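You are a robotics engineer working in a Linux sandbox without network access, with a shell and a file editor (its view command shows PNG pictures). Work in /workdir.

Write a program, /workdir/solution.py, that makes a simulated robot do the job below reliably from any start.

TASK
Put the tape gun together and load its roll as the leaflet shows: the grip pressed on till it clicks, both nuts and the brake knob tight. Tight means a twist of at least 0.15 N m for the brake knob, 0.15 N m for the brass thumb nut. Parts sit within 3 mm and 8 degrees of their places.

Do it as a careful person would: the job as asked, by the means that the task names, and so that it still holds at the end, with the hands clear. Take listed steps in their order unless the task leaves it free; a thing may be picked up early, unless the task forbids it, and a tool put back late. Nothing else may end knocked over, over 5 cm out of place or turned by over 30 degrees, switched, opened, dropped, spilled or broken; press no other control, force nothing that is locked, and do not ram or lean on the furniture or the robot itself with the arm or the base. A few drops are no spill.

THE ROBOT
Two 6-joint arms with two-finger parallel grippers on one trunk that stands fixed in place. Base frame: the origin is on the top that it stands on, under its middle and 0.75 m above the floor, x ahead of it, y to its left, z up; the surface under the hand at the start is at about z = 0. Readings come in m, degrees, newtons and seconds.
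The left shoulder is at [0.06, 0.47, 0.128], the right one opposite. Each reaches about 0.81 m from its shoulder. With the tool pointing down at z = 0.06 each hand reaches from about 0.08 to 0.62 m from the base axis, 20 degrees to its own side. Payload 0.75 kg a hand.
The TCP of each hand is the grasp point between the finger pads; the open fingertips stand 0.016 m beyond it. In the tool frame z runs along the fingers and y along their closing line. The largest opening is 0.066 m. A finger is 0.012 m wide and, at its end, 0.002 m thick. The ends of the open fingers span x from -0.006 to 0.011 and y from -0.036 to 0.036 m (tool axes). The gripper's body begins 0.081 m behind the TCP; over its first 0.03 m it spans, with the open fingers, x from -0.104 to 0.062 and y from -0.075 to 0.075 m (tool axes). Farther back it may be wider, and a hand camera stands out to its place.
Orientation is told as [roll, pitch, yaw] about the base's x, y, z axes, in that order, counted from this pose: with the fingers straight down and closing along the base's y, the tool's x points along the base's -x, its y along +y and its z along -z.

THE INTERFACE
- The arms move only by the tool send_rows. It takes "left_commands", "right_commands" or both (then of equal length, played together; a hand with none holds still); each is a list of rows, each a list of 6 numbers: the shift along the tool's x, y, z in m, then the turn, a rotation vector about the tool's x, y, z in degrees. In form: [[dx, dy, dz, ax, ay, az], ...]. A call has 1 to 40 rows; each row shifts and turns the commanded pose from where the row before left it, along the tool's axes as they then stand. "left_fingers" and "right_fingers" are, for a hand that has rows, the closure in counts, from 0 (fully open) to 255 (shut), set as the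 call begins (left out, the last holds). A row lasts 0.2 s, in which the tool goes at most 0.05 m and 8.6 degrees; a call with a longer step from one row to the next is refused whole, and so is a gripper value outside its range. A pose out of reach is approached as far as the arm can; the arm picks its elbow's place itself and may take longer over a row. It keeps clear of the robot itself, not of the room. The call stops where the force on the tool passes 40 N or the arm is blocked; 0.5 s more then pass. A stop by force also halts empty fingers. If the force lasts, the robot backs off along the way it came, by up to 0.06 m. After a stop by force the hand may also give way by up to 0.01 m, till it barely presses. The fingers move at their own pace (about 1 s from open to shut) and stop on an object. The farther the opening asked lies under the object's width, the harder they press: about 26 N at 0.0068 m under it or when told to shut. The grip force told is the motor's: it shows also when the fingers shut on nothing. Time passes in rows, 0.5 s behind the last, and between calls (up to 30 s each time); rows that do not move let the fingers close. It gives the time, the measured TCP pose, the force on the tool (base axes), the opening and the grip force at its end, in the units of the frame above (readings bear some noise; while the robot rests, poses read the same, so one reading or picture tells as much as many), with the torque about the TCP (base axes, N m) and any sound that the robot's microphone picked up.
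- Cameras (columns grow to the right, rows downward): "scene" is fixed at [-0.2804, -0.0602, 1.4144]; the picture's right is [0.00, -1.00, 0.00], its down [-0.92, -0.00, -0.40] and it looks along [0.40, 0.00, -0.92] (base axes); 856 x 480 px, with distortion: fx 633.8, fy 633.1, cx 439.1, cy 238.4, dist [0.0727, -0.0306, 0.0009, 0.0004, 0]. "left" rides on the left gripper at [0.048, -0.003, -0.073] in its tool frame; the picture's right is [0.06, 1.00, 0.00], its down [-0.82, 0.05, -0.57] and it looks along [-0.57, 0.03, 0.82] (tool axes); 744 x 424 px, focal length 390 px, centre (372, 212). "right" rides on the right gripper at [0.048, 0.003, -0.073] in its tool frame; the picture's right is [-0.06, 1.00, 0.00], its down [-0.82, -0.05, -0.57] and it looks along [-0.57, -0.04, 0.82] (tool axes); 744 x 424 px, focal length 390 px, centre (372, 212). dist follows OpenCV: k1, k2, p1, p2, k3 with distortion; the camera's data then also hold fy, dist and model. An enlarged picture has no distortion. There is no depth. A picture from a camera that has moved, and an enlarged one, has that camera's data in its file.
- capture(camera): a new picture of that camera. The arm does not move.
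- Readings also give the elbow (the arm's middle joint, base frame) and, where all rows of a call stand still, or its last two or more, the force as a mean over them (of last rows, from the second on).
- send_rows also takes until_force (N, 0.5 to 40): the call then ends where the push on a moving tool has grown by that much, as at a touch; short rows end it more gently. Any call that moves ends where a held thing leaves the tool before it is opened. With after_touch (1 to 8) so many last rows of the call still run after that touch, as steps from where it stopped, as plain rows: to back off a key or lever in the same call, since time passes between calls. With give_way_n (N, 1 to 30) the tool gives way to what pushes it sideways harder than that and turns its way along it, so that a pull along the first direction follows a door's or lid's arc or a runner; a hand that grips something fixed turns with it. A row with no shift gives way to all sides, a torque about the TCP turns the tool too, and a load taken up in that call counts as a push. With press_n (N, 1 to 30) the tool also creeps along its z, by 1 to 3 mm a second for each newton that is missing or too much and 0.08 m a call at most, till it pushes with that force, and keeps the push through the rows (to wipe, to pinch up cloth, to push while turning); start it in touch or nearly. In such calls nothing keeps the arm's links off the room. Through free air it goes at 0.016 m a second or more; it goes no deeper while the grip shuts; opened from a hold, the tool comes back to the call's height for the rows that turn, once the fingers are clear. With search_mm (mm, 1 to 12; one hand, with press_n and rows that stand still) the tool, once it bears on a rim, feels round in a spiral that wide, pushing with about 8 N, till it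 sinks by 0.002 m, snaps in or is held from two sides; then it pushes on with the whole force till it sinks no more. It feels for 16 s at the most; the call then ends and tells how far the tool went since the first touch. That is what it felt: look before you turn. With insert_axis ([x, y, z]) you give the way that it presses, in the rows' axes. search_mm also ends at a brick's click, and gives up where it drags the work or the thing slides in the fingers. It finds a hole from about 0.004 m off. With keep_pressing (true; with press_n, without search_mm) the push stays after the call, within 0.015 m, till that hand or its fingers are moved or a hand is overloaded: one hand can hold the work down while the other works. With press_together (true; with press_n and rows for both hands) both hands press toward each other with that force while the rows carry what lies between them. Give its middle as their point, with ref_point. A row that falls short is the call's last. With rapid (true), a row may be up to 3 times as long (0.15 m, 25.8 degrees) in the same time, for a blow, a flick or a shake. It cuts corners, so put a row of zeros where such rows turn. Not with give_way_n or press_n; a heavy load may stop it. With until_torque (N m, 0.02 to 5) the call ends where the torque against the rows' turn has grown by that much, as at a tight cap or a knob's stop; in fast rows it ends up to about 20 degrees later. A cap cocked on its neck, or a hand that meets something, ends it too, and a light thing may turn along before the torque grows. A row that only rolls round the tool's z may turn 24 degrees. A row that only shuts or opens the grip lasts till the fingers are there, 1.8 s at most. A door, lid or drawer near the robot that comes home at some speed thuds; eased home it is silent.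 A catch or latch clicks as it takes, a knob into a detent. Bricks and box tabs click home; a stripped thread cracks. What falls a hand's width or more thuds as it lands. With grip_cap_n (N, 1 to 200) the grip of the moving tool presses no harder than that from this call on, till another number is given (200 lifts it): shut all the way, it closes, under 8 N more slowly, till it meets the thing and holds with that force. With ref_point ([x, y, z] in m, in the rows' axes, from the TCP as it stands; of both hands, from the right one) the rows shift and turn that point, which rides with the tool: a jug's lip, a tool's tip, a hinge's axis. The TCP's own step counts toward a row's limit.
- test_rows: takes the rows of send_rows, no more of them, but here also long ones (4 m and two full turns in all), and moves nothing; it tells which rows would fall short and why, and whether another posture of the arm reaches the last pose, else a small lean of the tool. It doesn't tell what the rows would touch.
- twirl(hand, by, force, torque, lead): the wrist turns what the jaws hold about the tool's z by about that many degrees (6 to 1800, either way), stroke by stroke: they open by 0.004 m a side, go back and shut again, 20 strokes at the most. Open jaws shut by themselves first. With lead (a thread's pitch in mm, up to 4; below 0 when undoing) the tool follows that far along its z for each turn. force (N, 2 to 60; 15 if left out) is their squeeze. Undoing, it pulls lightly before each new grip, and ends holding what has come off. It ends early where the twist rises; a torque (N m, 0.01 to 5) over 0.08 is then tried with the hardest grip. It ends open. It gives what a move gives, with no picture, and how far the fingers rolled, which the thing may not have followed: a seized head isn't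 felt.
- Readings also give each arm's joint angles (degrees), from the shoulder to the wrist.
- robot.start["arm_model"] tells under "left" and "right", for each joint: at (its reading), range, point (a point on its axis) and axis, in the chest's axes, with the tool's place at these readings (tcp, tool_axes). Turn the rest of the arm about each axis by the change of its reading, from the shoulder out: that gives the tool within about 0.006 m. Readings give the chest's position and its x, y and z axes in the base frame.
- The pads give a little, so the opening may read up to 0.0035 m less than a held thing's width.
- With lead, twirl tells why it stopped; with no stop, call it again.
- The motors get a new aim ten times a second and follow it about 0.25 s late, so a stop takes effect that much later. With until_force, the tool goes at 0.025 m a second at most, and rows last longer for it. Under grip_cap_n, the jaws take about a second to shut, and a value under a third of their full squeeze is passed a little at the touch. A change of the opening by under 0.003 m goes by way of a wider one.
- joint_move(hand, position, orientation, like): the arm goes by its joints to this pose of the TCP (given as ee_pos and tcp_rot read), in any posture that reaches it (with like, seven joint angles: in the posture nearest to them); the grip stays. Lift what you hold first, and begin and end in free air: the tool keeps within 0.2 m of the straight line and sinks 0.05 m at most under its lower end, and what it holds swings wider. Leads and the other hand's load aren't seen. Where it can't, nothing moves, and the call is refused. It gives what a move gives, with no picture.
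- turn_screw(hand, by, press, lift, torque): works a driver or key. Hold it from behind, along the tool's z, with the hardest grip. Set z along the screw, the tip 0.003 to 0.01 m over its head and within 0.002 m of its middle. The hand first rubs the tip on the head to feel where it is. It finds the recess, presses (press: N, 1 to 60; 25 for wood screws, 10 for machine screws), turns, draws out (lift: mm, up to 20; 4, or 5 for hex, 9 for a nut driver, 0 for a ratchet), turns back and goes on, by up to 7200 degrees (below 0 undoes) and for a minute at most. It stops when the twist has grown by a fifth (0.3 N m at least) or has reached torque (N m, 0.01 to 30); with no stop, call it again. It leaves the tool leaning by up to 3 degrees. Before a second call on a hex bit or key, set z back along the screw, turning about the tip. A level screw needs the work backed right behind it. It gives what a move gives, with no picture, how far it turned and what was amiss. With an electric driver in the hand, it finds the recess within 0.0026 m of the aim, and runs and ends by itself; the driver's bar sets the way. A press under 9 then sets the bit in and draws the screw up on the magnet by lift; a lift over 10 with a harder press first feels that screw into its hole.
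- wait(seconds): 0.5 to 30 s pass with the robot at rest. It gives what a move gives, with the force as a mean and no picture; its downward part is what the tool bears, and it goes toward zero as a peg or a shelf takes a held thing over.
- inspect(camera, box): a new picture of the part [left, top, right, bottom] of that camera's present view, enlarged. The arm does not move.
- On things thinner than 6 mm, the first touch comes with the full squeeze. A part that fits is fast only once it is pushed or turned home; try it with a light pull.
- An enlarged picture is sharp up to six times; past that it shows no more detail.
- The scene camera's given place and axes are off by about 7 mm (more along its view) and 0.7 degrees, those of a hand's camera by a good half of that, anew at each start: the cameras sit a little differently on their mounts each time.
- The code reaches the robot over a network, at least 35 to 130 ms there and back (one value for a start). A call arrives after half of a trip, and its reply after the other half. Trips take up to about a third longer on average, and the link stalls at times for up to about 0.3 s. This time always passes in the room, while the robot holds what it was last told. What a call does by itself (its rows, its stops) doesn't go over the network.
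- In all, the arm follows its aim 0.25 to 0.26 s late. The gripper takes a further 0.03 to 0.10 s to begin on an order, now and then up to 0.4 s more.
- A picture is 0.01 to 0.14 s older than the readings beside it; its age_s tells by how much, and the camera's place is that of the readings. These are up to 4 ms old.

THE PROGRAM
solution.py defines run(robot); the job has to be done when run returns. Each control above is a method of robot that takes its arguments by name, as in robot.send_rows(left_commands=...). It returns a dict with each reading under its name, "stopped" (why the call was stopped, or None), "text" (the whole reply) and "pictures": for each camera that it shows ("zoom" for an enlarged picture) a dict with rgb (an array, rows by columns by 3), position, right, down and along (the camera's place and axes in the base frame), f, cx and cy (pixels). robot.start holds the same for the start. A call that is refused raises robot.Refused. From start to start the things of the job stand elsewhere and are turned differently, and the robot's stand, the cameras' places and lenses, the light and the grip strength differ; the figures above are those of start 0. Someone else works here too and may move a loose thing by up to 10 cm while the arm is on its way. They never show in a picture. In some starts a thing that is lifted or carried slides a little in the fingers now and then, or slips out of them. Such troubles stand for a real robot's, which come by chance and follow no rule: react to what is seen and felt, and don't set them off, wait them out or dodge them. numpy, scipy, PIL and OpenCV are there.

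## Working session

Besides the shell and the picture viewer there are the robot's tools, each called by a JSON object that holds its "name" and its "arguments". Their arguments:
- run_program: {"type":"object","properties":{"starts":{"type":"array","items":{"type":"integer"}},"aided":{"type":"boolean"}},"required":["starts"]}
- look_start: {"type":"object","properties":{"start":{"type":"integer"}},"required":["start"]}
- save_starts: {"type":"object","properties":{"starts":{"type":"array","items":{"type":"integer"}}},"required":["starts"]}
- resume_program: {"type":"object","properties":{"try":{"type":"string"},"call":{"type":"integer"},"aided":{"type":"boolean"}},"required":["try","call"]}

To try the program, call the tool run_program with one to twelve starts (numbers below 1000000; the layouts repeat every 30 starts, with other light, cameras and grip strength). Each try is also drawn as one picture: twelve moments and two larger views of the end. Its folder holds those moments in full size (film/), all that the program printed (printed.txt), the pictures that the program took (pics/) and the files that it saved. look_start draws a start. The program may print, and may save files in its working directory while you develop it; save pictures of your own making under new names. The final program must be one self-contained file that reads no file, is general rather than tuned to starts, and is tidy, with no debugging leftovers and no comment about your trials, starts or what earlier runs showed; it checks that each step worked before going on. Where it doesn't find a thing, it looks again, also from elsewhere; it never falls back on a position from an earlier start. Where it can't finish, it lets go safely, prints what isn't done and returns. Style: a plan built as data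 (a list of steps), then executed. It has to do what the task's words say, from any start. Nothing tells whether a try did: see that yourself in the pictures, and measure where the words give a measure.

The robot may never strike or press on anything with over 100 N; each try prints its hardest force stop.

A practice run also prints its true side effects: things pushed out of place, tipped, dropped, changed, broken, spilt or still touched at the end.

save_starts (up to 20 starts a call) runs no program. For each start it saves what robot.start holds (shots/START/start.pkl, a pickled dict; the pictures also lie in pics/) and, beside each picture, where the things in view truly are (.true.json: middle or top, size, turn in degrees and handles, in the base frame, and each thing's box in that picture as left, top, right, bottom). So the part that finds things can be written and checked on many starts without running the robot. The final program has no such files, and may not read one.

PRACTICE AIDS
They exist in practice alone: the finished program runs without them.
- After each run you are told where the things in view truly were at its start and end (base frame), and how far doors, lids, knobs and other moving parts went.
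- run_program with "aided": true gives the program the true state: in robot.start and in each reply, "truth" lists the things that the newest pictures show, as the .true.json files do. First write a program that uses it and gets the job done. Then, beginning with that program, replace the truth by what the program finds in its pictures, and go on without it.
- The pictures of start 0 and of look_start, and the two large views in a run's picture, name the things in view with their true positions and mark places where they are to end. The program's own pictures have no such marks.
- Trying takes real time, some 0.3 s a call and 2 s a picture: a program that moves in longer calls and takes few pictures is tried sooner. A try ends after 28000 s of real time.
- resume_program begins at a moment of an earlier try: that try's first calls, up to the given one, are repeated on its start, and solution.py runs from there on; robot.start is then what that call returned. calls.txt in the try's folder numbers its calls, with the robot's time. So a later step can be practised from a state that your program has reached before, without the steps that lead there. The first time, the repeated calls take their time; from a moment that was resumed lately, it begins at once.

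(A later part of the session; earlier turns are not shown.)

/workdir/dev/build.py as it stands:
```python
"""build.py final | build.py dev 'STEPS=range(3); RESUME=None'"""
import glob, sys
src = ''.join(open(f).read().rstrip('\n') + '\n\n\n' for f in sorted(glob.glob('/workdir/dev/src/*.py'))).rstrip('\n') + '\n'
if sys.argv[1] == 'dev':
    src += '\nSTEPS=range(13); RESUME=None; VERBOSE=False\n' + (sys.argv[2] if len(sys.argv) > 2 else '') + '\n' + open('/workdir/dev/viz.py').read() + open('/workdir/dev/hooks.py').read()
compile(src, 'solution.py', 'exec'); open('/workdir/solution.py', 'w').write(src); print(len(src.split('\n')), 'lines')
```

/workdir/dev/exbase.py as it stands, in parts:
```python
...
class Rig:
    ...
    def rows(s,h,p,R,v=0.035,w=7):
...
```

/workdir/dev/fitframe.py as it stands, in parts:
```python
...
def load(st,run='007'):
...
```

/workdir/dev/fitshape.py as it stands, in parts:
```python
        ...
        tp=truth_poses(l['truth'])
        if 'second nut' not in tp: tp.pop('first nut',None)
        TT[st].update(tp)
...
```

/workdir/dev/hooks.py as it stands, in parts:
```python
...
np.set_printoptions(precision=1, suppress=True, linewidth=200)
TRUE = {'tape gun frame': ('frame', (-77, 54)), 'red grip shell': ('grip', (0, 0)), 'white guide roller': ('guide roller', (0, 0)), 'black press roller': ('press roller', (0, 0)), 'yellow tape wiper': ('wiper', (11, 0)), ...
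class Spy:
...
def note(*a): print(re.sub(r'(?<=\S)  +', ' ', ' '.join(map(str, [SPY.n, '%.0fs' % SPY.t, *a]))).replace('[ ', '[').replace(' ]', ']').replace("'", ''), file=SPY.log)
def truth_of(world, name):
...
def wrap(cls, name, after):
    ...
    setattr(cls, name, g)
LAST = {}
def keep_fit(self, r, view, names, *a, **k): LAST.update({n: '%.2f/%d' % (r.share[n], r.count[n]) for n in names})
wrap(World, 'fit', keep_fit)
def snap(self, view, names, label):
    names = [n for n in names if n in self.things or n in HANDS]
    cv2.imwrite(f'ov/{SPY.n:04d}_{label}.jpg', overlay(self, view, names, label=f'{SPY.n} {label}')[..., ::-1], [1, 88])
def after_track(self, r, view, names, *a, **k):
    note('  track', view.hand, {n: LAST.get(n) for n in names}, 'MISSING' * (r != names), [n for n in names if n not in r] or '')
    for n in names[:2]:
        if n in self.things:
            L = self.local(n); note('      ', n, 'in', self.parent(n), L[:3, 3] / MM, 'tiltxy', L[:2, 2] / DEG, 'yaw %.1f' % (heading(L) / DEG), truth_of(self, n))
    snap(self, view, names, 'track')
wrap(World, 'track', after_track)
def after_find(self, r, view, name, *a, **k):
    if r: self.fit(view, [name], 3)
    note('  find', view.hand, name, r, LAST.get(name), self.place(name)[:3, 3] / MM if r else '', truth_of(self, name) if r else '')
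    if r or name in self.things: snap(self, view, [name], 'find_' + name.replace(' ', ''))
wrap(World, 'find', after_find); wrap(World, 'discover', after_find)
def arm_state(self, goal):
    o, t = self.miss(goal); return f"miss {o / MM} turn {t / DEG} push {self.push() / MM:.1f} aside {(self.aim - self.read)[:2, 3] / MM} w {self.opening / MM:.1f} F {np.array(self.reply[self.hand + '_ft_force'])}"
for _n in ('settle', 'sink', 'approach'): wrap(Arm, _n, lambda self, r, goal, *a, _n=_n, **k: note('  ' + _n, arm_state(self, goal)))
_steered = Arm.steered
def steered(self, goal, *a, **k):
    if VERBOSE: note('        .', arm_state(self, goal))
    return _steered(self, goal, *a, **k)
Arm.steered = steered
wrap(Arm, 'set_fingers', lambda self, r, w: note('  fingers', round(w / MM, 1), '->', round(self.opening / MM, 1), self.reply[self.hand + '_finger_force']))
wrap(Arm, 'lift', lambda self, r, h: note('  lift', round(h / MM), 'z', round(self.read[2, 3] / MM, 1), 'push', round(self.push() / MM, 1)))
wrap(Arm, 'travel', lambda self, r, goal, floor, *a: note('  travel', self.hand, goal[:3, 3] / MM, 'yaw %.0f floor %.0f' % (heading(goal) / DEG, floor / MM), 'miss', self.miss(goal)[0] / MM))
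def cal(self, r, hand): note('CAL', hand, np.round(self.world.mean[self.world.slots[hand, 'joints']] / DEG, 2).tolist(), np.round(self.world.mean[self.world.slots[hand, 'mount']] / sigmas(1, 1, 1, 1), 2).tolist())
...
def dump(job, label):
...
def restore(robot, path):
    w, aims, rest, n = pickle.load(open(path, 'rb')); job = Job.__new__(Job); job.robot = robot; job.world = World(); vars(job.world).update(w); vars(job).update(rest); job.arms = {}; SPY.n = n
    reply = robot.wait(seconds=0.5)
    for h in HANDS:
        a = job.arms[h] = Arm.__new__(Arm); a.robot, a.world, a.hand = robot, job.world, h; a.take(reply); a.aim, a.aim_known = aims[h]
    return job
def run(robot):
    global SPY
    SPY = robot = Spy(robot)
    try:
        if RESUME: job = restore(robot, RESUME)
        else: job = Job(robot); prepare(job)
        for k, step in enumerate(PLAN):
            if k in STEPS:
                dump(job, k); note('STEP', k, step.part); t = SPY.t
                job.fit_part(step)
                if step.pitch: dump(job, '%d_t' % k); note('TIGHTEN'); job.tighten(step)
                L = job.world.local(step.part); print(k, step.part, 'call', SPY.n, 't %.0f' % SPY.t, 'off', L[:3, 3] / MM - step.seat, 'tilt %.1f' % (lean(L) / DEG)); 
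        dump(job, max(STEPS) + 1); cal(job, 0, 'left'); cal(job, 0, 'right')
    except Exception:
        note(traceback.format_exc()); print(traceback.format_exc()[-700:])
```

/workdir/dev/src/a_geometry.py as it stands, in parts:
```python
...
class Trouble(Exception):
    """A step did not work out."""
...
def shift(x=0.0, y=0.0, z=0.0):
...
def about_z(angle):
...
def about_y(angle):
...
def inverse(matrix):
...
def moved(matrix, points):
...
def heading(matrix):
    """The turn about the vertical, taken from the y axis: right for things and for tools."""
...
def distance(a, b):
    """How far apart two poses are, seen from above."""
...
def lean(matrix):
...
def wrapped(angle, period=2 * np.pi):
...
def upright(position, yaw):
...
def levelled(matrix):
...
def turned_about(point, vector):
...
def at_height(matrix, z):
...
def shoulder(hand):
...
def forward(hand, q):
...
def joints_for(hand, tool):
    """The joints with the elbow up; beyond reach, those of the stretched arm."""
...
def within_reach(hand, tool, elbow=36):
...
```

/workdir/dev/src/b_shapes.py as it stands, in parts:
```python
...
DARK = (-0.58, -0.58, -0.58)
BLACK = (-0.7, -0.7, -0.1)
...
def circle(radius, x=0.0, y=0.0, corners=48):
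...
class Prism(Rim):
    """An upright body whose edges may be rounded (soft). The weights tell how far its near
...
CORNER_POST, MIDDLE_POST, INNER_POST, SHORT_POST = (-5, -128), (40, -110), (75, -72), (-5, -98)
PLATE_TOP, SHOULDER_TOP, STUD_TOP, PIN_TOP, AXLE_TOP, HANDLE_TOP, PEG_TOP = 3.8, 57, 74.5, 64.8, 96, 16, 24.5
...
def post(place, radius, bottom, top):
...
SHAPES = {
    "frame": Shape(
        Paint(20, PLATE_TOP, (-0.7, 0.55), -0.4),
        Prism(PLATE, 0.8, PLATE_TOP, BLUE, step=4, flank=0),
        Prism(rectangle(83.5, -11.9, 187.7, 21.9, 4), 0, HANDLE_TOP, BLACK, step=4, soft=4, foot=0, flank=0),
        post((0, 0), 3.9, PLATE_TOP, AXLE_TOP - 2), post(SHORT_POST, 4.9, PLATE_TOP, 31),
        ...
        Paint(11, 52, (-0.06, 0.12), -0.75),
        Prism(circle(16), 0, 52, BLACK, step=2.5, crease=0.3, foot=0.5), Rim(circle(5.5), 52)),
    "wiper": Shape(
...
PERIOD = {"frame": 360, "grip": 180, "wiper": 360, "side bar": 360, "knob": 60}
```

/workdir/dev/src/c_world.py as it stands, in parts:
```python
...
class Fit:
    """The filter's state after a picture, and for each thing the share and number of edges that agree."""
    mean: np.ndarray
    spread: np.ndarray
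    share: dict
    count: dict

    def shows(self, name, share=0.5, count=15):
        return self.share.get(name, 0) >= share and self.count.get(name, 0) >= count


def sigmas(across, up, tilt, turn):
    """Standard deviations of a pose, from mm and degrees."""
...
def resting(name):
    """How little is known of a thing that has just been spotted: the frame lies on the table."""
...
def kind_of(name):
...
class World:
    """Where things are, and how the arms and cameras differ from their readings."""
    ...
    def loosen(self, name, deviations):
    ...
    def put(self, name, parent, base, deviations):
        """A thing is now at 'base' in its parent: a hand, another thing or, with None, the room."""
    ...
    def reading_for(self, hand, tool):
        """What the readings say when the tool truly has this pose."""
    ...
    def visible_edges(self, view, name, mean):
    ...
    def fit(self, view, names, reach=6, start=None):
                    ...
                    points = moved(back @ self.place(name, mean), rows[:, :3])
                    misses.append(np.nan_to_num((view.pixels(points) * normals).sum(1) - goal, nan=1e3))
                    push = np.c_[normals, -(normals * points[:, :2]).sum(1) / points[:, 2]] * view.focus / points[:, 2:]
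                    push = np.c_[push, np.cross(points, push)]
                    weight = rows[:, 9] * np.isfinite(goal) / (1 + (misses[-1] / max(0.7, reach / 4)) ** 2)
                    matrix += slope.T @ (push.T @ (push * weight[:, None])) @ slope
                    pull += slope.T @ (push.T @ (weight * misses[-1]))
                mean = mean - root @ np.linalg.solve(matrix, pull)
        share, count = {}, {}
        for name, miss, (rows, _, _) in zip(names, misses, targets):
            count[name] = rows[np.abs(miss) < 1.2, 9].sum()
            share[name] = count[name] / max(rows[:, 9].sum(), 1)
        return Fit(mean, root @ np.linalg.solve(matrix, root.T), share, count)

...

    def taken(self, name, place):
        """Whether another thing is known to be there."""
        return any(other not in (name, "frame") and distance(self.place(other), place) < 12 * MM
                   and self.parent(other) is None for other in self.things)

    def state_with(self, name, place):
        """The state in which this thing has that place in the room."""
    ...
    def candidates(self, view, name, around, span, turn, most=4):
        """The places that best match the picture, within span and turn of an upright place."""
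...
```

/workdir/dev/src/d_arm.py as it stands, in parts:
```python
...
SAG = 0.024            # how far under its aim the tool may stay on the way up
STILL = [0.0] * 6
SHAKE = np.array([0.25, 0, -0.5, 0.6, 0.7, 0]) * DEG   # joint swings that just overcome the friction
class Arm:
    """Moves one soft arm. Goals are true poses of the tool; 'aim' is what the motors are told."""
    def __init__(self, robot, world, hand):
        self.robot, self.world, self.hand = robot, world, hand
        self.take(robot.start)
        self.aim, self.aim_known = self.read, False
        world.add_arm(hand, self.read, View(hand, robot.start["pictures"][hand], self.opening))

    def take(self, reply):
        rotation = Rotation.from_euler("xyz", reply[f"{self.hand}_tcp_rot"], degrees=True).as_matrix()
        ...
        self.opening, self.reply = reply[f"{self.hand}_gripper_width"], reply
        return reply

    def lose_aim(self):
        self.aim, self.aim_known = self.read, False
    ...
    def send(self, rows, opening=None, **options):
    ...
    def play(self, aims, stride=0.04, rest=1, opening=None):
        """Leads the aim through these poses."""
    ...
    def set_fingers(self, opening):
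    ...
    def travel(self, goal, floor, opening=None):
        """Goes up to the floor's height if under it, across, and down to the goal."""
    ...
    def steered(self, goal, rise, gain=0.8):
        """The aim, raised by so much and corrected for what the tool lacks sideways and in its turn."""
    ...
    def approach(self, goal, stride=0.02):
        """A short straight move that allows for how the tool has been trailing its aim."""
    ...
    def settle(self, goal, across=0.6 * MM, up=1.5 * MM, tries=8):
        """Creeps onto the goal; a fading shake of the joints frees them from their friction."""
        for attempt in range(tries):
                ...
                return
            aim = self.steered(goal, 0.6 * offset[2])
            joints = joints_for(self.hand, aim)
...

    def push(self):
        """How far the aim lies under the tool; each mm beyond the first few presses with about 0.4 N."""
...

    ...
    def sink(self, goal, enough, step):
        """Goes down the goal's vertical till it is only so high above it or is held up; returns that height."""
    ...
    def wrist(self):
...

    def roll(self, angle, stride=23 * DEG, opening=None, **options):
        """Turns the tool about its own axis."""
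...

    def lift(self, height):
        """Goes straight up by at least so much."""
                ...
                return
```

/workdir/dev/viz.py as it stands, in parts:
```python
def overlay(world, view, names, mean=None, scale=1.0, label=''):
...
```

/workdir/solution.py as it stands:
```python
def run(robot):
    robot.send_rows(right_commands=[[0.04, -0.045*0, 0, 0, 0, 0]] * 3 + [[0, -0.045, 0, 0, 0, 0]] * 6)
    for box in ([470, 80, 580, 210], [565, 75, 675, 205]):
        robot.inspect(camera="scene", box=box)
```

View /tmp/s.png

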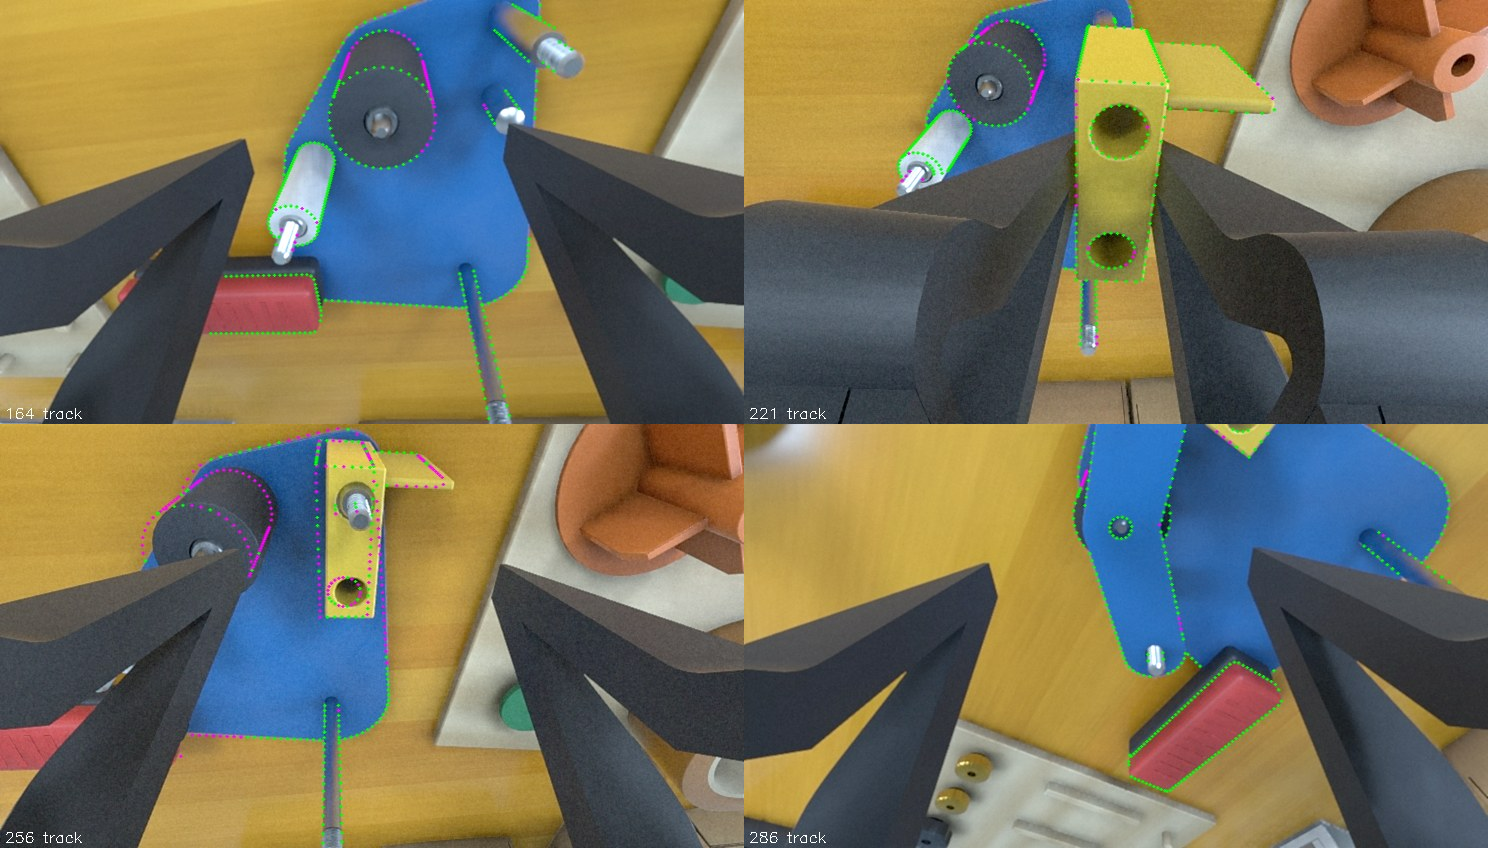

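```bash
cd /workdir; cp -r dev/src dev/src_v1; python3 - <<'E'
p='dev/src/b_shapes.py'; s=open(p).read()
s=s.replace("Prism(circle(16), 0, 52, BLACK,","Prism(circle(16), 0, 52, DARK,")
open(p,'w').write(s)

p='dev/src/c_world.py'; s=open(p).read()
s=s.replace('''    """The filter's state after a picture, and for each thing the share and number of edges that agree."""
    mean: np.ndarray
    spread: np.ndarray
    share: dict
    count: dict

    def shows(self, name, share=0.5, count=15):
        return self.share.get(name, 0) >= share and self.count.get(name, 0) >= count
''','''    """The filter's state after a picture, and for each thing how many edges are in sight and how many agree."""
    mean: np.ndarray
    spread: np.ndarray
    visible: dict
    agreeing: dict

    def shows(self, name, share):
        return self.agreeing[name] >= max(share * self.visible[name], 15)

    def share(self):
        return sum(self.agreeing.values()) / max(sum(self.visible.values()), 1)

    def merit(self):
        return self.share() * sum(self.agreeing.values())
''')
i=s.index("        share, count = {}, {}"); j=s.index("    def taken(self")
s=s[:i]+'''        visible = {name: rows[:, 9].sum() for name, (rows, _, _) in zip(names, targets)}
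        agreeing = {name: rows[np.abs(miss) < 1.2, 9].sum() for name, miss, (rows, _, _) in zip(names, misses, targets)}
        return Fit(mean, root @ np.linalg.solve(matrix, root.T), visible, agreeing)

    def accept(self, view, fit, share):
        """Takes in those things of a fit that show, and returns their names."""
        while True:
            shown = [name for name in fit.visible if fit.shows(name, share)]
            if len(shown) == len(fit.visible):
                self.mean, self.spread = fit.mean, fit.spread
            if len(shown) in (0, len(fit.visible)):
                return shown
            fit = self.fit(view, shown, 3, fit.mean)

    def track(self, view, names, reach=6, share=0.5):
        """Looks for these things where they are expected."""
        return self.accept(view, self.fit(view, names, reach), share)

    def follow(self, view, names, slide):
        """Tracks these things; if they agree badly, the first may have slid by about these deviations."""
        fit = self.fit(view, names, 8)
        if fit.share() < 0.8 and sum(fit.visible.values()) >= 15:
            self.loosen(names[0], slide)
            steps = np.eye(len(self.mean))[self.slots[names[0]]] * slide[:, None]
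            starts = [self.mean] + [self.mean + sign * step for step in steps if step.any() for sign in (1, -1)]
            other = max((self.fit(view, names, 10, start) for start in starts), key=Fit.merit)
            fit = other if other.merit() > 1.1 * fit.merit() else fit
        return self.accept(view, fit, 0.5)

    def find(self, view, names, anchor, span, turn):
        """Seeks the first of these things, by the look of one that is fixed to it, within span and turn."""
        link = inverse(self.place(anchor)) @ self.place(names[0])
        fits = [self.fit(view, names, 10, self.state_with(names[0], levelled(place @ link)))
                for place in self.candidates(view, anchor, levelled(self.place(anchor)), span, turn)]
        fits = [fit for fit in fits if fit.share() > 0.6 and fit.shows(anchor, 0.6)]
        return bool(fits and self.accept(view, max(fits, key=Fit.merit), 0.5))

    def discover(self, view, name, around, span, turn=np.pi):
        """Looks for a loose thing near a place, forgetting where it was."""
        best = None
        for place in self.candidates(view, name, around, span, turn):
            if not self.taken(name, place):
                trial = copy.deepcopy(self)
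                trial.put(name, None, place, resting(name))
                fit = trial.fit(view, [name], 8)
                trial.mean, trial.spread = fit.mean, fit.spread
                if fit.shows(name, 0.7) and (best is None or fit.share() > best[0] + 0.02):
                    best = fit.share(), trial
        if best:
            vars(self).update(vars(best[1]))
        return best is not None

'''+s[j:]
open(p,'w').write(s)

p='dev/src/d_arm.py'; s=open(p).read()
s=s.replace('''        self.robot, self.world, self.hand = robot, world, hand
''','''        self.robot, self.world, self.hand = robot, world, hand
        self.sounds = []
''')
s=s.replace('''        return reply

    def lose_aim''','''        self.sounds += [line for line in reply.get("text", "").splitlines() if line.startswith("heard")]
        return reply

    def lose_aim''')
i=s.index("            aim = self.steered(goal, 0.6 * offset[2])"); j=s.index("    def push(self):")
s=s[:i]+'''            stuck = attempt > 0 and abs(offset[2]) > up
            aim = self.steered(goal, 0.6 * offset[2] + stuck * np.sign(offset[2]) * 1.5 * MM)
            self.shake(aim) if attempt else self.play([aim])

    def shake(self, aim):
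        """Ends on this aim after a fading shake, which frees the joints from their friction."""
        joints = joints_for(self.hand, aim)
        self.play([forward(self.hand, joints + swing * SHAKE) for swing in (1, -1, 0.75, -0.75, 0.5, -0.5, 0.25)] + [aim])

'''+s[j:]
s=s.replace('"""Creeps onto the goal; a fading shake of the joints frees them from their friction."""','"""Creeps onto the goal."""')
i=s.index("    def roll(self"); j=s.index("    def lift(self")
s=s[:i]+'''    def roll(self, angle, stride=23 * DEG, **options):
        """Turns the tool about its own axis, clockwise from above, and returns how far it got."""
        count, before, aim = int(abs(angle) / stride) + 1, joints_for(self.hand, self.read)[5], self.aim
        stopped = self.send([[0, 0, 0, 0, 0, angle / count / DEG]] * count + [STILL] * 2, **options)["stopped"]
        if not stopped:
            self.aim = aim @ about_z(angle)
            return angle
        self.lose_aim()
        if "torque" not in stopped:
            raise Trouble(f"the {self.hand} arm was stopped: {stopped}")
        angle = joints_for(self.hand, self.read)[5] - before
        self.play([aim @ about_z(angle)])
        return angle

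    def twist(self):
        """The torque that resists a clockwise turn."""
        return self.reply[f"{self.hand}_wrist_torque"][2]

'''+s[j:]
open(p,'w').write(s)
E
cat > dev/src/e_job.py <<'E'
# ------------------------------------------------------------------ parts

@dataclass
class Hold:
    """How a part is gripped (mm, degrees): its width there, the fingertips' height above its bottom, the
    hand's turn from the part's, the spot gripped and how far along the tool's x that spot lies."""
    width: float
    tips: float
    yaw: float = 0
    spot: tuple = (0, 0)
    along: float = TIP_X / MM

    def tool(self, half_turn=0.0):
        """The tool's pose in the part's frame."""
        return (shift(*np.multiply(self.spot, MM), self.tips * MM + TIP_Z) @ about_z(self.yaw * DEG + half_turn)
                @ DOWN @ shift(x=-self.along * MM))


@dataclass
class Part:
    """A part's seat on the frame, the height at which it meets its post and its thread's pitch (mm)."""
    seat: tuple
    entry: float
    hold: Hold
    pitch: float = 0
    clicks: bool = False

    def drop(self):
        """How far it goes down its post."""
        return (self.entry - self.seat[2]) * MM


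PARTS = {
    "grip": Part((135.5, 5, HANDLE_TOP), PEG_TOP, Hold(34, 3.5), clicks=True),
    "guide roller": Part((*INNER_POST, PLATE_TOP), STUD_TOP, Hold(18, 32)),
    "press roller": Part((*MIDDLE_POST, PLATE_TOP), PIN_TOP, Hold(32, 32)),
    "wiper": Part((-5, -113, PLATE_TOP), STUD_TOP, Hold(16.5, 32, yaw=90)),
    "side bar": Part((*MIDDLE_POST, SHOULDER_TOP), STUD_TOP, Hold(24.3, 1, yaw=34.6)),
    "first nut": Part((*INNER_POST, SHOULDER_TOP + 6), STUD_TOP, Hold(24, 3.5, along=0), pitch=1),
    "second nut": Part((*CORNER_POST, SHOULDER_TOP + 6), STUD_TOP, Hold(24, 3.5, along=0), pitch=1),
    "washer": Part((0, 0, PLATE_TOP), AXLE_TOP, Hold(40, 0.3)),
    "hub": Part((0, 0, 7.8), AXLE_TOP, Hold(22, 43.5)),
    "roll": Part((0, 0, 10.8), AXLE_TOP, Hold(17, 33, spot=(0, 46.5))),
    "disc": Part((0, 0, 60.8), AXLE_TOP, Hold(24, 4.5)),
    "spring": Part((0, 0, 70.8), AXLE_TOP, Hold(14, 3)),
    "knob": Part((0, 0, 80), AXLE_TOP, Hold(32, 3, yaw=90, along=0), pitch=1.25),
}

HANDLE_GRASP = shift(0.17, 0.005, 0.008) @ about_y(25 * DEG) @ shift(z=TIP_Z) @ DOWN
TIGHT = 0.15           # N m
STROKE_END = 150 * DEG


def symmetries(name):
    return np.arange(0, 360, PERIOD.get(name, 15)) * DEG


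def seats(name):
    """The part's possible poses on the frame."""
    return [shift(*np.multiply(PARTS[name].seat, MM)) @ about_z(turn) for turn in symmetries(name)]


def doubt(name, across, up, tilt, turn):
    """Standard deviations of a part's pose; the turn of a round part is never in question."""
    return sigmas(across, up, tilt, turn if name in PERIOD else 0)


def above_tips(name):
    """How far the part stands up between the fingers that hold it."""
    return SHAPES[kind_of(name)].height - PARTS[name].hold.tips * MM


def finger_points(opening):
    """Points on both fingers, in the tool's frame."""
    return np.array([(x, side * (opening / 2 / MM + y), 16 - up) for side in (-1, 1) for up in range(0, 61, 6)
                     for x in np.linspace(-1.7 - 0.354 * up, 8.4 + 0.2 * up, 4)
                     for y in (0.098 * up, 1.7 + 0.44 * up)]) * MM


# -------------------------------------------------------------------- job

class Job:
    def __init__(self, robot):
        self.world = World()
        self.arms = {hand: Arm(robot, self.world, hand) for hand in HANDS}
        self.staying = set()      # hands that are parked or hold the frame
        self.last_seen, self.origin = {}, {}

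    # ---- getting about

    def held_by(self, hand):
        return [name for name in self.world.things if self.world.parent(name) == hand]

    def outline(self, name):
        return moved(self.world.place(name), SHAPES[kind_of(name)].points)

    def floor(self, hand, goal, start=None):
        """The least height of the tool at which it and its load pass over what stands on the way."""
        tool = self.arms[hand].tool()
        start = (tool if start is None else start)[:2, 3]
        own = np.vstack([moved(tool, finger_points(FULL_OPENING)), *map(self.outline, self.held_by(hand))]) - tool[:3, 3]
        way = goal[:2, 3] - start
        top = 25 * MM
        for name in self.world.things:
            if self.world.parent(name) not in HANDS:
                points = self.outline(name)
                share = np.clip((points[:, :2] - start) @ way / (way @ way + 1e-9), 0, 1)
                apart = np.linalg.norm(points[:, :2] - start - share[:, None] * way, axis=1)
                top = points[apart < np.hypot(*own.T[:2]).max() + 10 * MM, 2].max(initial=top)
        return top + 10 * MM - own[:, 2].min()

    def go(self, hand, goal, opening=None):
        self.park(OTHER[hand])
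        self.staying.discard(hand)
        self.arms[hand].travel(goal, self.floor(hand, goal), opening)

    def park(self, hand):
        if hand not in self.staying:
            goal = shift(0.22, 0.36 * SIDE[hand], 0.24) @ DOWN
            self.arms[hand].travel(goal, self.floor(hand, goal))
            self.staying.add(hand)

    def look_at(self, hand, point, away, yaw=0, pitch=20):
        """Takes a picture of a point from so far away, leaning toward the shoulder as far as the reach asks."""
        mount = self.world.mount(hand, self.world.mean)
        tool = about_z(yaw * DEG) @ about_y(pitch * DEG) @ DOWN
        tool = shift(*point - (tool @ mount @ shift(z=away))[:3, 3]) @ tool
        axis = np.cross((0, 0, 1), shoulder(hand) - point)
        for slant in np.arange(0, 45, 4) * DEG:
            goal = turned_about(point, slant * axis / np.linalg.norm(axis)) @ tool
            goal = at_height(goal, max(goal[2, 3], self.floor(hand, goal, goal) + SAG))
            if within_reach(hand, goal, elbow=42) and goal[0, 3] > 0.12:
                self.go(hand, goal, FULL_OPENING)
                return self.arms[hand].view()
        return None

    def views(self, hand, point, viewpoints):
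        """Pictures of a point, one after the other, from those viewpoints that the arm reaches."""
        return filter(None, (self.look_at(hand, point, *viewpoint) for viewpoint in viewpoints))

    # ---- finding things

    def assembly(self):
        return ["frame"] + [name for name in self.world.things if self.world.parent(name) == "frame"]

    def frame_middle(self):
        return (self.world.place("frame") @ shift(0.05, -0.05))[:3, 3]

    def calibrate(self, hand):
        """Learns the arm's and its camera's errors from the fingers and from views of the frame."""
        world, seen, fingers = self.world, 0, False
        for viewpoint in ((0.33, 0, 15), (0.27, 25, 0), (0.24, -25, 25), (0.25, -70, 10), (0.2, -30, 0),
                          (0.2, 15, 15), (0.3, -45, 20), (0.3, 10, 10), (0.24, -10, 5)):
            known = "frame" in world.things
            middle = self.frame_middle() if known else np.array([0.28, 0, 0])
            view = self.look_at(hand, middle, *viewpoint)
            if view is None:
                continue
            fingers |= bool(world.track(view, [hand], reach=6 if fingers else 30, share=0.85))
            if known:
                seen += world.find(view, ["frame"], "frame", 0.06, 10 * DEG)
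            else:
                seen += world.discover(view, "frame", shift(*middle), 0.18)
            if seen >= 6 and fingers:
                break
        if seen < 4 or not fingers:
            raise Trouble(f"the {hand} camera does not find the frame")

    def survey(self, hand):
        """Looks over this hand's side of the bench for the parts."""
        middle = np.array([0.28, 0.26 * SIDE[hand], 0.008])
        view = self.look_at(hand, middle, 0.33, 0, 25)
        for name in PARTS:
            if name not in self.world.things:
                self.world.discover(view, name, shift(*middle), 0.17)

    def lose(self, name, why):
        """Forgets where a part is, so that it will be searched for."""
        self.last_seen[name] = self.world.place(name)[:2, 3]
        del self.world.things[name]
        return Trouble(f"the {name} {why}")

    def search(self, name):
        """Looks for a part round where it was last seen, then all over the bench."""
        spots = [(x, y) for y in (-0.36, -0.22, -0.07, 0.07, 0.22, 0.36) for x in (0.2, 0.34)]
        if name in self.last_seen:
            last = self.last_seen[name]
            spots = [last] + sorted(spots, key=lambda spot: np.linalg.norm(spot - last))
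        for away, yaw in ((0.27, 0), (0.22, -50)):
            for x, y in spots:
                view = self.look_at("left" if y > 0 else "right", np.array([x, y, 0.008]), away, yaw, 25)
                if view and self.world.discover(view, name, shift(x, y, 0.008), 0.13):
                    return
        raise Trouble(f"the {name} is nowhere to be seen")

    def sight_frame(self, view):
        """Takes in the frame, which a touch may have shifted, and what is on it. Returns what shows."""
        self.world.loosen("frame", sigmas(0.7, 0, 0, 0.4))
        return self.world.follow(view, self.assembly(), sigmas(3.5, 0, 0, 2))

    def locate_frame(self):
        """Finds the frame anew."""
        world = self.world
        for hand in HANDS:
            for view in self.views(hand, self.frame_middle(), ((0.27, 0, 20), (0.33, -35, 15), (0.33, 20, 10))):
                if "frame" in self.sight_frame(view):
                    return
                world.loosen("frame", sigmas(40, 0, 0, 10))
                if world.find(view, self.assembly(), "grip" if "grip" in self.assembly() else "frame", 0.12, 45 * DEG):
                    return
        raise Trouble("the frame is nowhere to be seen")

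    def in_place(self, name, screwed_down):
        """Whether the part, as last seen, sits on its seat or, not yet screwed down, on its thread."""
        part, local = PARTS[name], self.world.local(name)
        off = local[:3, 3] - np.multiply(part.seat, MM)
        highest = part.drop() if part.pitch and not screwed_down else 2.5 * MM
        return np.linalg.norm(off[:2]) < 2.5 * MM and -3 * MM < off[2] < highest and lean(local) < 5 * DEG

    def shows_in_place(self, hand, name, screwed_down=False):
        """Looks at a mounted part, if need be from several sides."""
        if name not in self.sight_frame(self.arms[hand].view()):
            point = (self.world.place(name) @ shift(z=SHAPES[kind_of(name)].height / 2))[:3, 3]
            views = self.views(hand, point, ((0.18, -10, 15), (0.2, -55, 10), (0.22, 25, 25)))
            if not any(name in self.sight_frame(view) for view in views):
                return False
        return self.in_place(name, screwed_down)

    # ---- choosing a grip

    def awkwardness(self, hand, tool, name, opening, rise):
        """The cost of a pose of the tool: infinite beyond reach, high near other things or facing the window."""
        if not (within_reach(hand, tool) and within_reach(hand, shift(z=rise) @ tool)):
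            return np.inf
        points, gap = moved(tool, finger_points(opening)), 1.0
        for other in self.world.things:
            if other != name and self.world.parent(other) not in HANDS:
                local = moved(inverse(self.world.place(other)), points)
                for planes in SHAPES[kind_of(other)].solids:
                    beside = planes[np.abs(planes[:, 2]) < 0.5]
                    under = local[local[:, 2] < -planes[planes[:, 2].argmax(), 3] - 0.5 * MM]
                    gap = (under @ beside[:, :3].T + beside[:, 3]).max(1).min(initial=gap)
        body = moved(tool, np.array([(x, y, -0.081) for x in (-0.104, 0.062) for y in (-0.075, 0.075)]))
        near_leaflet = (body[:, 0] - 0.5 * body[:, 2]).max() - 0.40
        yaw = heading(tool) / DEG
        return (abs(wrapped(yaw + 10, 360)) + 3 * max(0, 60 - abs(wrapped(yaw - 95, 360)))
                + 60 * max(0, 8 - gap / MM) + 10 * max(0, near_leaflet / MM))

    def best_end(self, hand, name, grasp, ends, rise):
        """The cheapest of these poses for a part held so: its cost and its index."""
        opening = (PARTS[name].hold.width + 10) * MM
        costs = [self.awkwardness(hand, end @ grasp, name, opening, rise) for end in ends]
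        return min(costs), int(np.argmin(costs))

    def best_grip(self, name, ends, rise, hands=HANDS):
        """The cheapest way to take the part to one of these poses: cost, hand, the part's turn and the grasp."""
        starts = [self.world.place(name) @ about_z(turn) for turn in symmetries(name)]
        options = []
        for hand in hands:
            for grasp in PARTS[name].hold.tool(), PARTS[name].hold.tool(np.pi):
                cost, start = self.best_end(hand, name, grasp, starts, 0.04)
                options.append((cost + self.best_end(hand, name, grasp, ends, rise)[0],
                                hand, symmetries(name)[start], grasp))
        return min(options, key=lambda option: option[0])

    def spare_places(self, name):
        """Free poses on the table, by the frame, that both hands reach; for a large part, where it came from."""
        others = np.vstack([self.outline(other)[:, :2] for other in self.world.things if other != name])

        def room(spot):
            reached = all(within_reach(hand, shift(*spot, 0.1) @ DOWN) for hand in HANDS)
            return reached * min(np.linalg.norm(others - spot, axis=1).min(), 0.07) - 0.1 * abs(spot[1])

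        spot = max(((x, y) for x in np.arange(0.17, 0.4, 0.01) for y in np.arange(-0.07, 0.075, 0.01)), key=room)
        place = upright((*spot, 0), heading(self.world.place("frame")))
        if room(spot) < SHAPES[kind_of(name)].radius + 5 * MM:
            place = self.origin.get(name, place)
        return [place @ about_z(turn) for turn in symmetries(name)]

    # ---- handling

    def pick(self, name, hand, turn, grasp):
        world, arm, hold = self.world, self.arms[hand], PARTS[name].hold
        opening, clear = min((hold.width + 12) * MM, FULL_OPENING), above_tips(name)
        world.put(name, None, world.place(name) @ about_z(turn), resting(name))

        def goal(rise=0.0):
            return shift(z=rise) @ levelled(world.place(name)) @ grasp

        self.go(hand, goal(clear + 0.04), FULL_OPENING)
        if not world.discover(arm.view(), name, levelled(world.place(name)), 0.02, 15 * DEG):
            raise self.lose(name, "is not where it was")
        arm.approach(goal(clear + 0.012))
        if name not in world.track(arm.view(), [name, hand]):
            raise self.lose(name, "is not where it was")
        arm.set_fingers(opening)
        arm.approach(goal(clear + 0.006))
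        arm.sink(goal(), 5 * MM, 8 * MM)
        if name not in world.track(arm.view(), [name]):
            raise self.lose(name, "is not where it was")
        arm.settle(goal(), across=0.8 * MM, up=1.2 * MM)
        arm.set_fingers(0)
        if not self.grips(hand, name):
            raise self.lose(name, "was missed by the fingers")
        self.origin.setdefault(name, levelled(world.place(name)))
        local = inverse(arm.tool()) @ world.place(name)
        local = shift(y=-moved(local, np.array([*hold.spot, hold.tips]) * MM)[1]) @ local
        world.put(name, hand, local, doubt(name, 0.8, 0.8, 1.2, 2))
        arm.lift(0.025)
        self.sight_load(hand, name)

    def grips(self, hand, name):
        return abs(self.arms[hand].opening / MM + 1.5 - PARTS[name].hold.width) < 3.5

    def sight_load(self, hand, name):
        """Looks how the part lies in the fingers, and returns the picture."""
        view = self.arms[hand].view()
        self.world.loosen(name, doubt(name, 0.3, 0.3, 0.5, 0.3))
        if not (self.grips(hand, name) and self.world.follow(view, [name], doubt(name, 3, 3, 6, 3))):
            raise Trouble(f"the {name} has slipped in the fingers")
        return view

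    def release(self, hand, name, parent):
        world, arm = self.world, self.arms[hand]
        place = inverse(world.place(parent)) @ world.place(name)
        arm.play([shift(z=max(0, arm.push() - 5 * MM)) @ arm.aim])
        arm.set_fingers(arm.opening + 10 * MM)
        world.put(name, parent, place, doubt(name, 1, 1.5, 1, 1))
        arm.lift(above_tips(name) + 0.02)
        arm.set_fingers(FULL_OPENING)

    def set_down(self, hand, name, ends):
        """Stands the held part on the bench."""
        arm, grasp = self.arms[hand], inverse(self.world.local(name))
        goal = ends[self.best_end(hand, name, grasp, ends, 0.02)[1]] @ grasp
        self.go(hand, shift(z=0.025) @ goal)
        arm.approach(shift(z=0.012) @ goal)
        arm.sink(goal, -2 * MM, 4 * MM)
        self.release(hand, name, None)

    def fetch(self, name):
        """Gets the part into a hand that reaches its seat, if need be by way of the table between the arms."""
        if name not in self.world.things:
            self.search(name)
        ends, rise = [self.world.place("frame") @ seat for seat in seats(name)], PARTS[name].drop() + 0.02
        cost, *way = self.best_grip(name, ends, rise)
        if cost == np.inf:
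            spare = self.spare_places(name)
            cost, *way = self.best_grip(name, spare, 0.02)
            if cost < np.inf:
                self.pick(name, *way)
                self.set_down(way[0], name, spare)
                cost, *way = self.best_grip(name, ends, rise)
        if cost == np.inf:
            raise Trouble(f"no hand can take the {name} to its seat")
        self.pick(name, *way)
        return way[0]

    # ---- putting a part on

    def vantage(self, hand, goal):
        """A pose near the goal from which the frame shows past the fingers and their load."""
        world, arm, options = self.world, self.arms[hand], []
        for back in (0, 0.025, 0.05, 0.075, 0.1):
            tool = goal @ shift(x=back)
            tool = at_height(tool, max(tool[2, 3], self.floor(hand, tool, goal) + 0.01)) if back else tool
            if within_reach(hand, tool, elbow=25) or not back:
                world.read_tool[hand] = world.reading_for(hand, tool)
                edges = sum(world.visible_edges(arm.last_view, name, world.mean)[:, 9].sum() for name in self.assembly())
                world.read_tool[hand] = arm.read
                options.append((min(edges, 90) - 300 * back, tool))
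        return max(options, key=lambda option: option[0])[1]

    def thread_on(self, hand, name, seat):
        """Brings the held part over its post and lowers it a little way onto it."""
        world, arm, drop = self.world, self.arms[hand], PARTS[name].drop()
        started = drop - (2 * MM if PARTS[name].pitch else min(5 * MM, drop / 2))

        def goal(rise=0.0):
            return shift(z=rise) @ world.place("frame") @ seat @ inverse(world.local(name))

        for _ in range(4):
            self.go(hand, self.vantage(hand, goal(drop + 0.03)))
            if not self.sight_frame(self.sight_load(hand, name)):
                raise Trouble("the frame is not where it was")
            if distance(arm.tool(), goal()) > 0.012:
                arm.approach(at_height(goal(), max(arm.tool()[2, 3], goal(drop + 0.025)[2, 3])))
            arm.approach(goal(drop + 0.012))
            self.sight_frame(self.sight_load(hand, name))
            arm.approach(goal(drop + 0.005))
            arm.settle(goal(drop + 0.004), across=0.5 * MM, up=2.2 * MM)
            if arm.sink(goal(), started, 3 * MM) <= started + 0.7 * MM:
                return
            arm.lift(0.012)
        raise Trouble(f"the {name} does not go onto its post")

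    def lower(self, hand, name, seat):
        """Takes the part down its post, easing it past a shoulder. Returns its height above the seat."""
        arm, part = self.arms[hand], PARTS[name]
        goal = self.world.place("frame") @ seat @ inverse(self.world.local(name))
        height = arm.sink(goal, 0.5 * MM, 2 * MM if part.pitch else 10 * MM)
        for _ in range(3):
            if height > 2.5 * MM and not (part.pitch or part.clicks):
                arm.shake(arm.steered(goal, max(0, arm.push())))
                height = arm.sink(goal, 0.5 * MM, 6 * MM)
        return height

    def press_home(self, hand, name):
        arm = self.arms[hand]
        for force in (15, 25):
            if not arm.sounds:
                arm.send([STILL] * 8, press_n=force)
                arm.lose_aim()
        if not arm.sounds:
            raise Trouble(f"the {name} does not click")

    def fit(self, name):
        """Puts a part on the frame; one with a thread is only started on it."""
        world, part = self.world, PARTS[name]
        if name in self.assembly():
            if self.shows_in_place("left", name):
                return
            self.lose(name, "is off its seat")
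        hand = self.fetch(name)
        arm, ends = self.arms[hand], [world.place("frame") @ seat for seat in seats(name)]
        seat = seats(name)[self.best_end(hand, name, inverse(world.local(name)), ends, part.drop() + 0.015)[1]]
        arm.sounds.clear()
        self.thread_on(hand, name, seat)
        height = self.lower(hand, name, seat)
        if part.clicks:
            self.press_home(hand, name)
        if part.pitch:
            seat = shift(z=height) @ seat @ about_z(-arm.roll(STROKE_END - arm.wrist()))
        self.release(hand, name, "frame")
        world.put(name, "frame", seat, doubt(name, 0.6, 2, 1, 3))
        if not self.shows_in_place(hand, name):
            raise Trouble(f"the {name} is not on its seat")

    # ---- tightening

    def hold_frame(self):
        """The right hand takes the handle's end, leaning away from the posts, and stays there."""
        arm = self.arms["right"]

        def goal(rise=0.0):
            return shift(z=rise) @ self.world.place("frame") @ HANDLE_GRASP

        self.go("right", goal(0.06), FULL_OPENING)
        if not self.sight_frame(arm.view()):
            raise Trouble("the frame is not where it was")
        arm.approach(goal(0.03))
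        arm.sink(goal(), 6 * MM, 8 * MM)
        self.sight_frame(arm.view())
        arm.settle(goal(), across=1 * MM, up=2 * MM)
        arm.set_fingers(0)
        if not self.grips("right", "grip"):
            raise Trouble("the handle was missed by the fingers")
        self.staying.add("right")

    def over(self, name, yaw, rise=0.0):
        """The tool's pose for turning a part, or so far above it."""
        return upright(self.world.place(name)[:3, 3], yaw) @ shift(z=PARTS[name].hold.tips * MM + TIP_Z + rise) @ DOWN

    def take_anew(self, name, wrist):
        """The left hand lets go of the part, turns to about this angle of the wrist and grips it again."""
        world, arm, hold = self.world, self.arms["left"], PARTS[name].hold
        arm.set_fingers((hold.width + 13) * MM)
        world.loosen(name, doubt(name, 0.1, 0.7, 0.2, 3))
        self.sight_frame(arm.view())
        angle = wrist - arm.wrist()
        if name in PERIOD:
            angle += wrapped(heading(arm.tool()) - angle - heading(world.place(name)) - hold.yaw * DEG, PERIOD[name] * DEG)
        arm.roll(angle)
        arm.settle(self.over(name, heading(arm.tool())), across=1.1 * MM, up=1.5 * MM, tries=6)
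        arm.set_fingers(0)
        if not self.grips("left", name):
            raise Trouble(f"the {name} was missed by the fingers")

    def turn(self, name, angle, **options):
        """Turns the gripped part down its thread; tells whether the whole turn was made."""
        world = self.world
        turned = self.arms["left"].roll(angle, stride=8.5 * DEG, **options)
        parent, base = world.things[name]
        world.things[name] = parent, shift(z=-turned / (2 * np.pi) * PARTS[name].pitch * MM) @ base @ about_z(-turned)
        return turned == angle

    def snug_up(self, name, friction):
        """Turns in small steps till the twist is ample or the fingers slip. Returns the greatest twist."""
        most = 0.0
        for _ in range(14):
            self.turn(name, 3 * DEG)
            twist = self.arms["left"].twist() - friction
            most = max(most, twist)
            if twist > 1.5 * TIGHT or twist < most - 0.07:
                break
        return most

    def screw_down(self, name):
        arm, free_twists = self.arms["left"], [0.05]
        for _ in range(round(PARTS[name].drop() / MM / PARTS[name].pitch * 1.3) + 4):
            self.take_anew(name, -135 * DEG)
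            if self.turn(name, STROKE_END - arm.wrist(), until_torque=0.8 * TIGHT):
                free_twists.append(arm.twist())
                continue
            for _ in range(3):
                self.take_anew(name, -40 * DEG)
                twist = self.snug_up(name, np.median(free_twists))
                if twist > 1.2 * TIGHT:
                    return
                if twist < 0.5 * TIGHT:
                    break
        raise Trouble(f"the {name} does not come tight")

    def tighten(self, name):
        """The left hand screws a part down while the right one keeps the frame from turning along."""
        left, right = self.arms["left"], self.arms["right"]
        self.hold_frame()
        self.go("left", self.over(name, -20 * DEG, 0.045), FULL_OPENING)
        if name not in self.sight_frame(left.view()):
            raise Trouble(f"the {name} does not show on its thread")
        left.set_fingers((PARTS[name].hold.width + 13) * MM)
        left.approach(self.over(name, -20 * DEG, above_tips(name) + 0.008))
        left.sink(self.over(name, -20 * DEG), 4 * MM, 6 * MM)
        self.screw_down(name)
        self.clear_hands()
        self.world.loosen(name, doubt(name, 0.1, 1, 0.2, 10))
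        if not self.shows_in_place("left", name, screwed_down=True):
            raise Trouble(f"the {name} is not down on its seat")

    # ---- winding up

    def clear_hands(self):
        """Gets both hands empty and up; a part that is still held is set down first."""
        for hand in ("left", "right"):
            arm = self.arms[hand]
            for name in self.held_by(hand):
                if arm.opening < 3 * MM:
                    self.lose(name, "has slipped out")
                else:
                    self.set_down(hand, name, self.spare_places(name))
            if arm.read[2, 3] < 0.16:
                arm.set_fingers(arm.opening + 12 * MM)
                arm.lift(0.04)
                arm.set_fingers(FULL_OPENING)
                self.staying.discard(hand)

    def recover(self):
        self.clear_hands()
        if "frame" in self.world.things:
            self.locate_frame()

    def inspect(self, hand):
        """Looks the finished tape gun over."""
        shown = set()
        for view in self.views(hand, self.frame_middle() + (0, 0, 0.04), ((0.24, 0, 15), (0.24, -50, 10))):
            shown.update(self.sight_frame(view))
        wrong = [name for name in PARTS if name in shown and not self.in_place(name, screwed_down=True)]
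        if wrong or "frame" not in shown:
            raise Trouble(f"not in place: {', '.join(wrong) or 'frame'}")

    def withdraw(self):
        self.clear_hands()
        for hand in HANDS:
            self.park(hand)
E
cat > dev/src/f_plan.py <<'E'
# ------------------------------------------------------------------- plan

@dataclass
class Step:
    title: str
    action: object
    subject: str


PLAN = [
    Step("measure the right arm's errors", Job.calibrate, "right"),
    Step("look over the right side", Job.survey, "right"),
    Step("measure the left arm's errors", Job.calibrate, "left"),
    Step("look over the left side", Job.survey, "left"),
    Step("press the grip on", Job.fit, "grip"),
    Step("put the guide roller on", Job.fit, "guide roller"),
    Step("put the press roller on", Job.fit, "press roller"),
    Step("put the wiper on", Job.fit, "wiper"),
    Step("put the side bar on", Job.fit, "side bar"),
    Step("start the first nut", Job.fit, "first nut"),
    Step("tighten the first nut", Job.tighten, "first nut"),
    Step("start the second nut", Job.fit, "second nut"),
    Step("tighten the second nut", Job.tighten, "second nut"),
    Step("put the brake washer on", Job.fit, "washer"),
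    Step("put the hub on", Job.fit, "hub"),
    Step("load the roll", Job.fit, "roll"),
    Step("put the retaining disc on", Job.fit, "disc"),
    Step("put the brake spring on", Job.fit, "spring"),
    Step("start the brake knob", Job.fit, "knob"),
    Step("tighten the brake knob", Job.tighten, "knob"),
    Step("look the tape gun over", Job.inspect, "left"),
]
TRIES = 6


def carry_out(job, step, troubles):
    """Tries a step till it works; tells whether it did."""
    for attempt in range(TRIES):
        try:
            if attempt:
                job.recover()
            step.action(job, step.subject)
            return True
        except troubles as trouble:
            print(f"{step.title}: {trouble}")
    return False


def run(robot):
    job, troubles, remaining = Job(robot), (Trouble, robot.Refused), list(PLAN)
    while remaining and carry_out(job, remaining[0], troubles):
        remaining.pop(0)
    try:
        job.withdraw()
    except troubles as trouble:
        print(f"withdrawing the hands: {trouble}")
    print("Not done: " + "; ".join(step.title for step in remaining) if remaining else "The tape gun is together.")
E
python3 - <<'E'
p='/workdir/dev/hooks.py'; s=open(p).read()
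i=s.index("LAST = {}"); j=s.index("def arm_state")
s=s[:i]+'''LAST = {}
def keep_fit(self, r, view, names, *a, **k): LAST.update({n: '%.2f/%d' % (r.agreeing[n] / max(r.visible[n], 1), r.agreeing[n]) for n in names}); LAST['fits'] = LAST.get('fits', 0) + 1
wrap(World, 'fit', keep_fit)
def snap(self, view, names, label):
    names = [n for n in names if n in self.things or n in HANDS]
    cv2.imwrite(f'ov/{SPY.n:04d}_{label}.jpg', overlay(self, view, names, label=f'{SPY.n} {label}')[..., ::-1], [1, 88])
_accept = World.accept
def accept(self, view, fit, share):
    names = list(fit.visible); r = _accept(self, view, fit, share)
    note('  track', view.hand, 'fits', LAST.pop('fits', 0), ', '.join('%s%s %.2f/%d' % ('' if n in r else '~', n, fit.agreeing[n] / max(fit.visible[n], 1), fit.agreeing[n]) for n in names if fit.visible[n] >= 10 or n == names[0]))
    for n in dict.fromkeys([names[0], names[-1]]):
        if n in self.things:
            L = self.local(n); note('      ', n, 'in', self.parent(n), L[:3, 3] / MM, 'tiltxy', L[:2, 2] / DEG, 'yaw %.1f' % (heading(L) / DEG), truth_of(self, n))
    snap(self, view, names + [n for n in self.things if self.parent(n) == view.hand and n not in names], 'track')
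    return r
World.accept = accept
def after_find(self, r, view, name, *a, **k):
    if r: self.fit(view, [name], 3)
    note('  discover', view.hand, name, r, LAST.get(name), self.place(name)[:3, 3] / MM if r else '', truth_of(self, name) if r else ''); LAST.pop('fits', 0)
    snap(self, view, [name], 'find_' + name.replace(' ', ''))
wrap(World, 'discover', after_find)
wrap(World, 'find', lambda self, r, *a, **k: r or note('  find FAILED'))
wrap(Arm, 'roll', lambda self, r, angle, *a, **k: note('  roll %.0f of %.0f wrist %.0f twist %.2f' % (r / DEG, angle / DEG, self.wrist() / DEG, self.twist()), 'F', np.array(self.reply[self.hand + '_ft_force']), 'w', round(self.opening / MM, 1)))
wrap(Job, 'snug_up', lambda self, r, name, friction: (note('SNUG', name, 'net %.2f friction %.2f' % (r, friction)), REPORT.append('%s twist %.2f' % (name, r))))
wrap(Job, 'lower', lambda self, r, hand, name, seat: note('LOWERED', name, 'height %.1f' % (r / MM)))
wrap(Arm, 'shake', lambda self, r, aim: VERBOSE and note('  shake'))
REPORT = []
'''+s[j:]
i=s.index("def run(robot):")
s=s[:i]+'''_print = print
def print(*a): note('PRINT', *a); _print(SPY.n, *a)
def run(robot):
    global SPY
    SPY = robot = Spy(robot)
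    try:
        job = restore(robot, RESUME) if RESUME else Job(robot)
        for k, step in enumerate(PLAN):
            if k in STEPS:
                dump(job, k); note('STEP', k, step.title)
                if not carry_out(job, step, (Trouble, robot.Refused)): print('GAVE UP at', k, step.title); break
        else: dump(job, max(STEPS) + 1); print('done, t %.0f' % SPY.t, *REPORT)
        cal(job, 0, 'left'); cal(job, 0, 'right')
        if WITHDRAW: job.withdraw()
    except Exception:
        note(traceback.format_exc()); _print(traceback.format_exc()[-700:])
'''
s=s.replace("job = Job.__new__(Job); job.robot = robot;","job = Job.__new__(Job);").replace("a.robot, a.world, a.hand = robot, job.world, h;","a.robot, a.world, a.hand, a.sounds = robot, job.world, h, [];")
open(p,'w').write(s)
p='/workdir/dev/build.py'; s=open(p).read()
s=s.replace("STEPS=range(13); RESUME=None; VERBOSE=False","STEPS=range(21); RESUME=None; VERBOSE=False; WITHDRAW=True")
open(p,'w').write(s)
E
grep -n "0.01)" dev/src/c_world.py | head; grep -h -m3 "heard" runs/012_start4/log.txt
```

```text
99:    return sigmas(30, 0.05, 0.03, 5) if name == "frame" else sigmas(8, 6, 0.5, 8 if name in PERIOD else 0.01)
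  62  125.0   ! send_rows None ['heard: snap']
```

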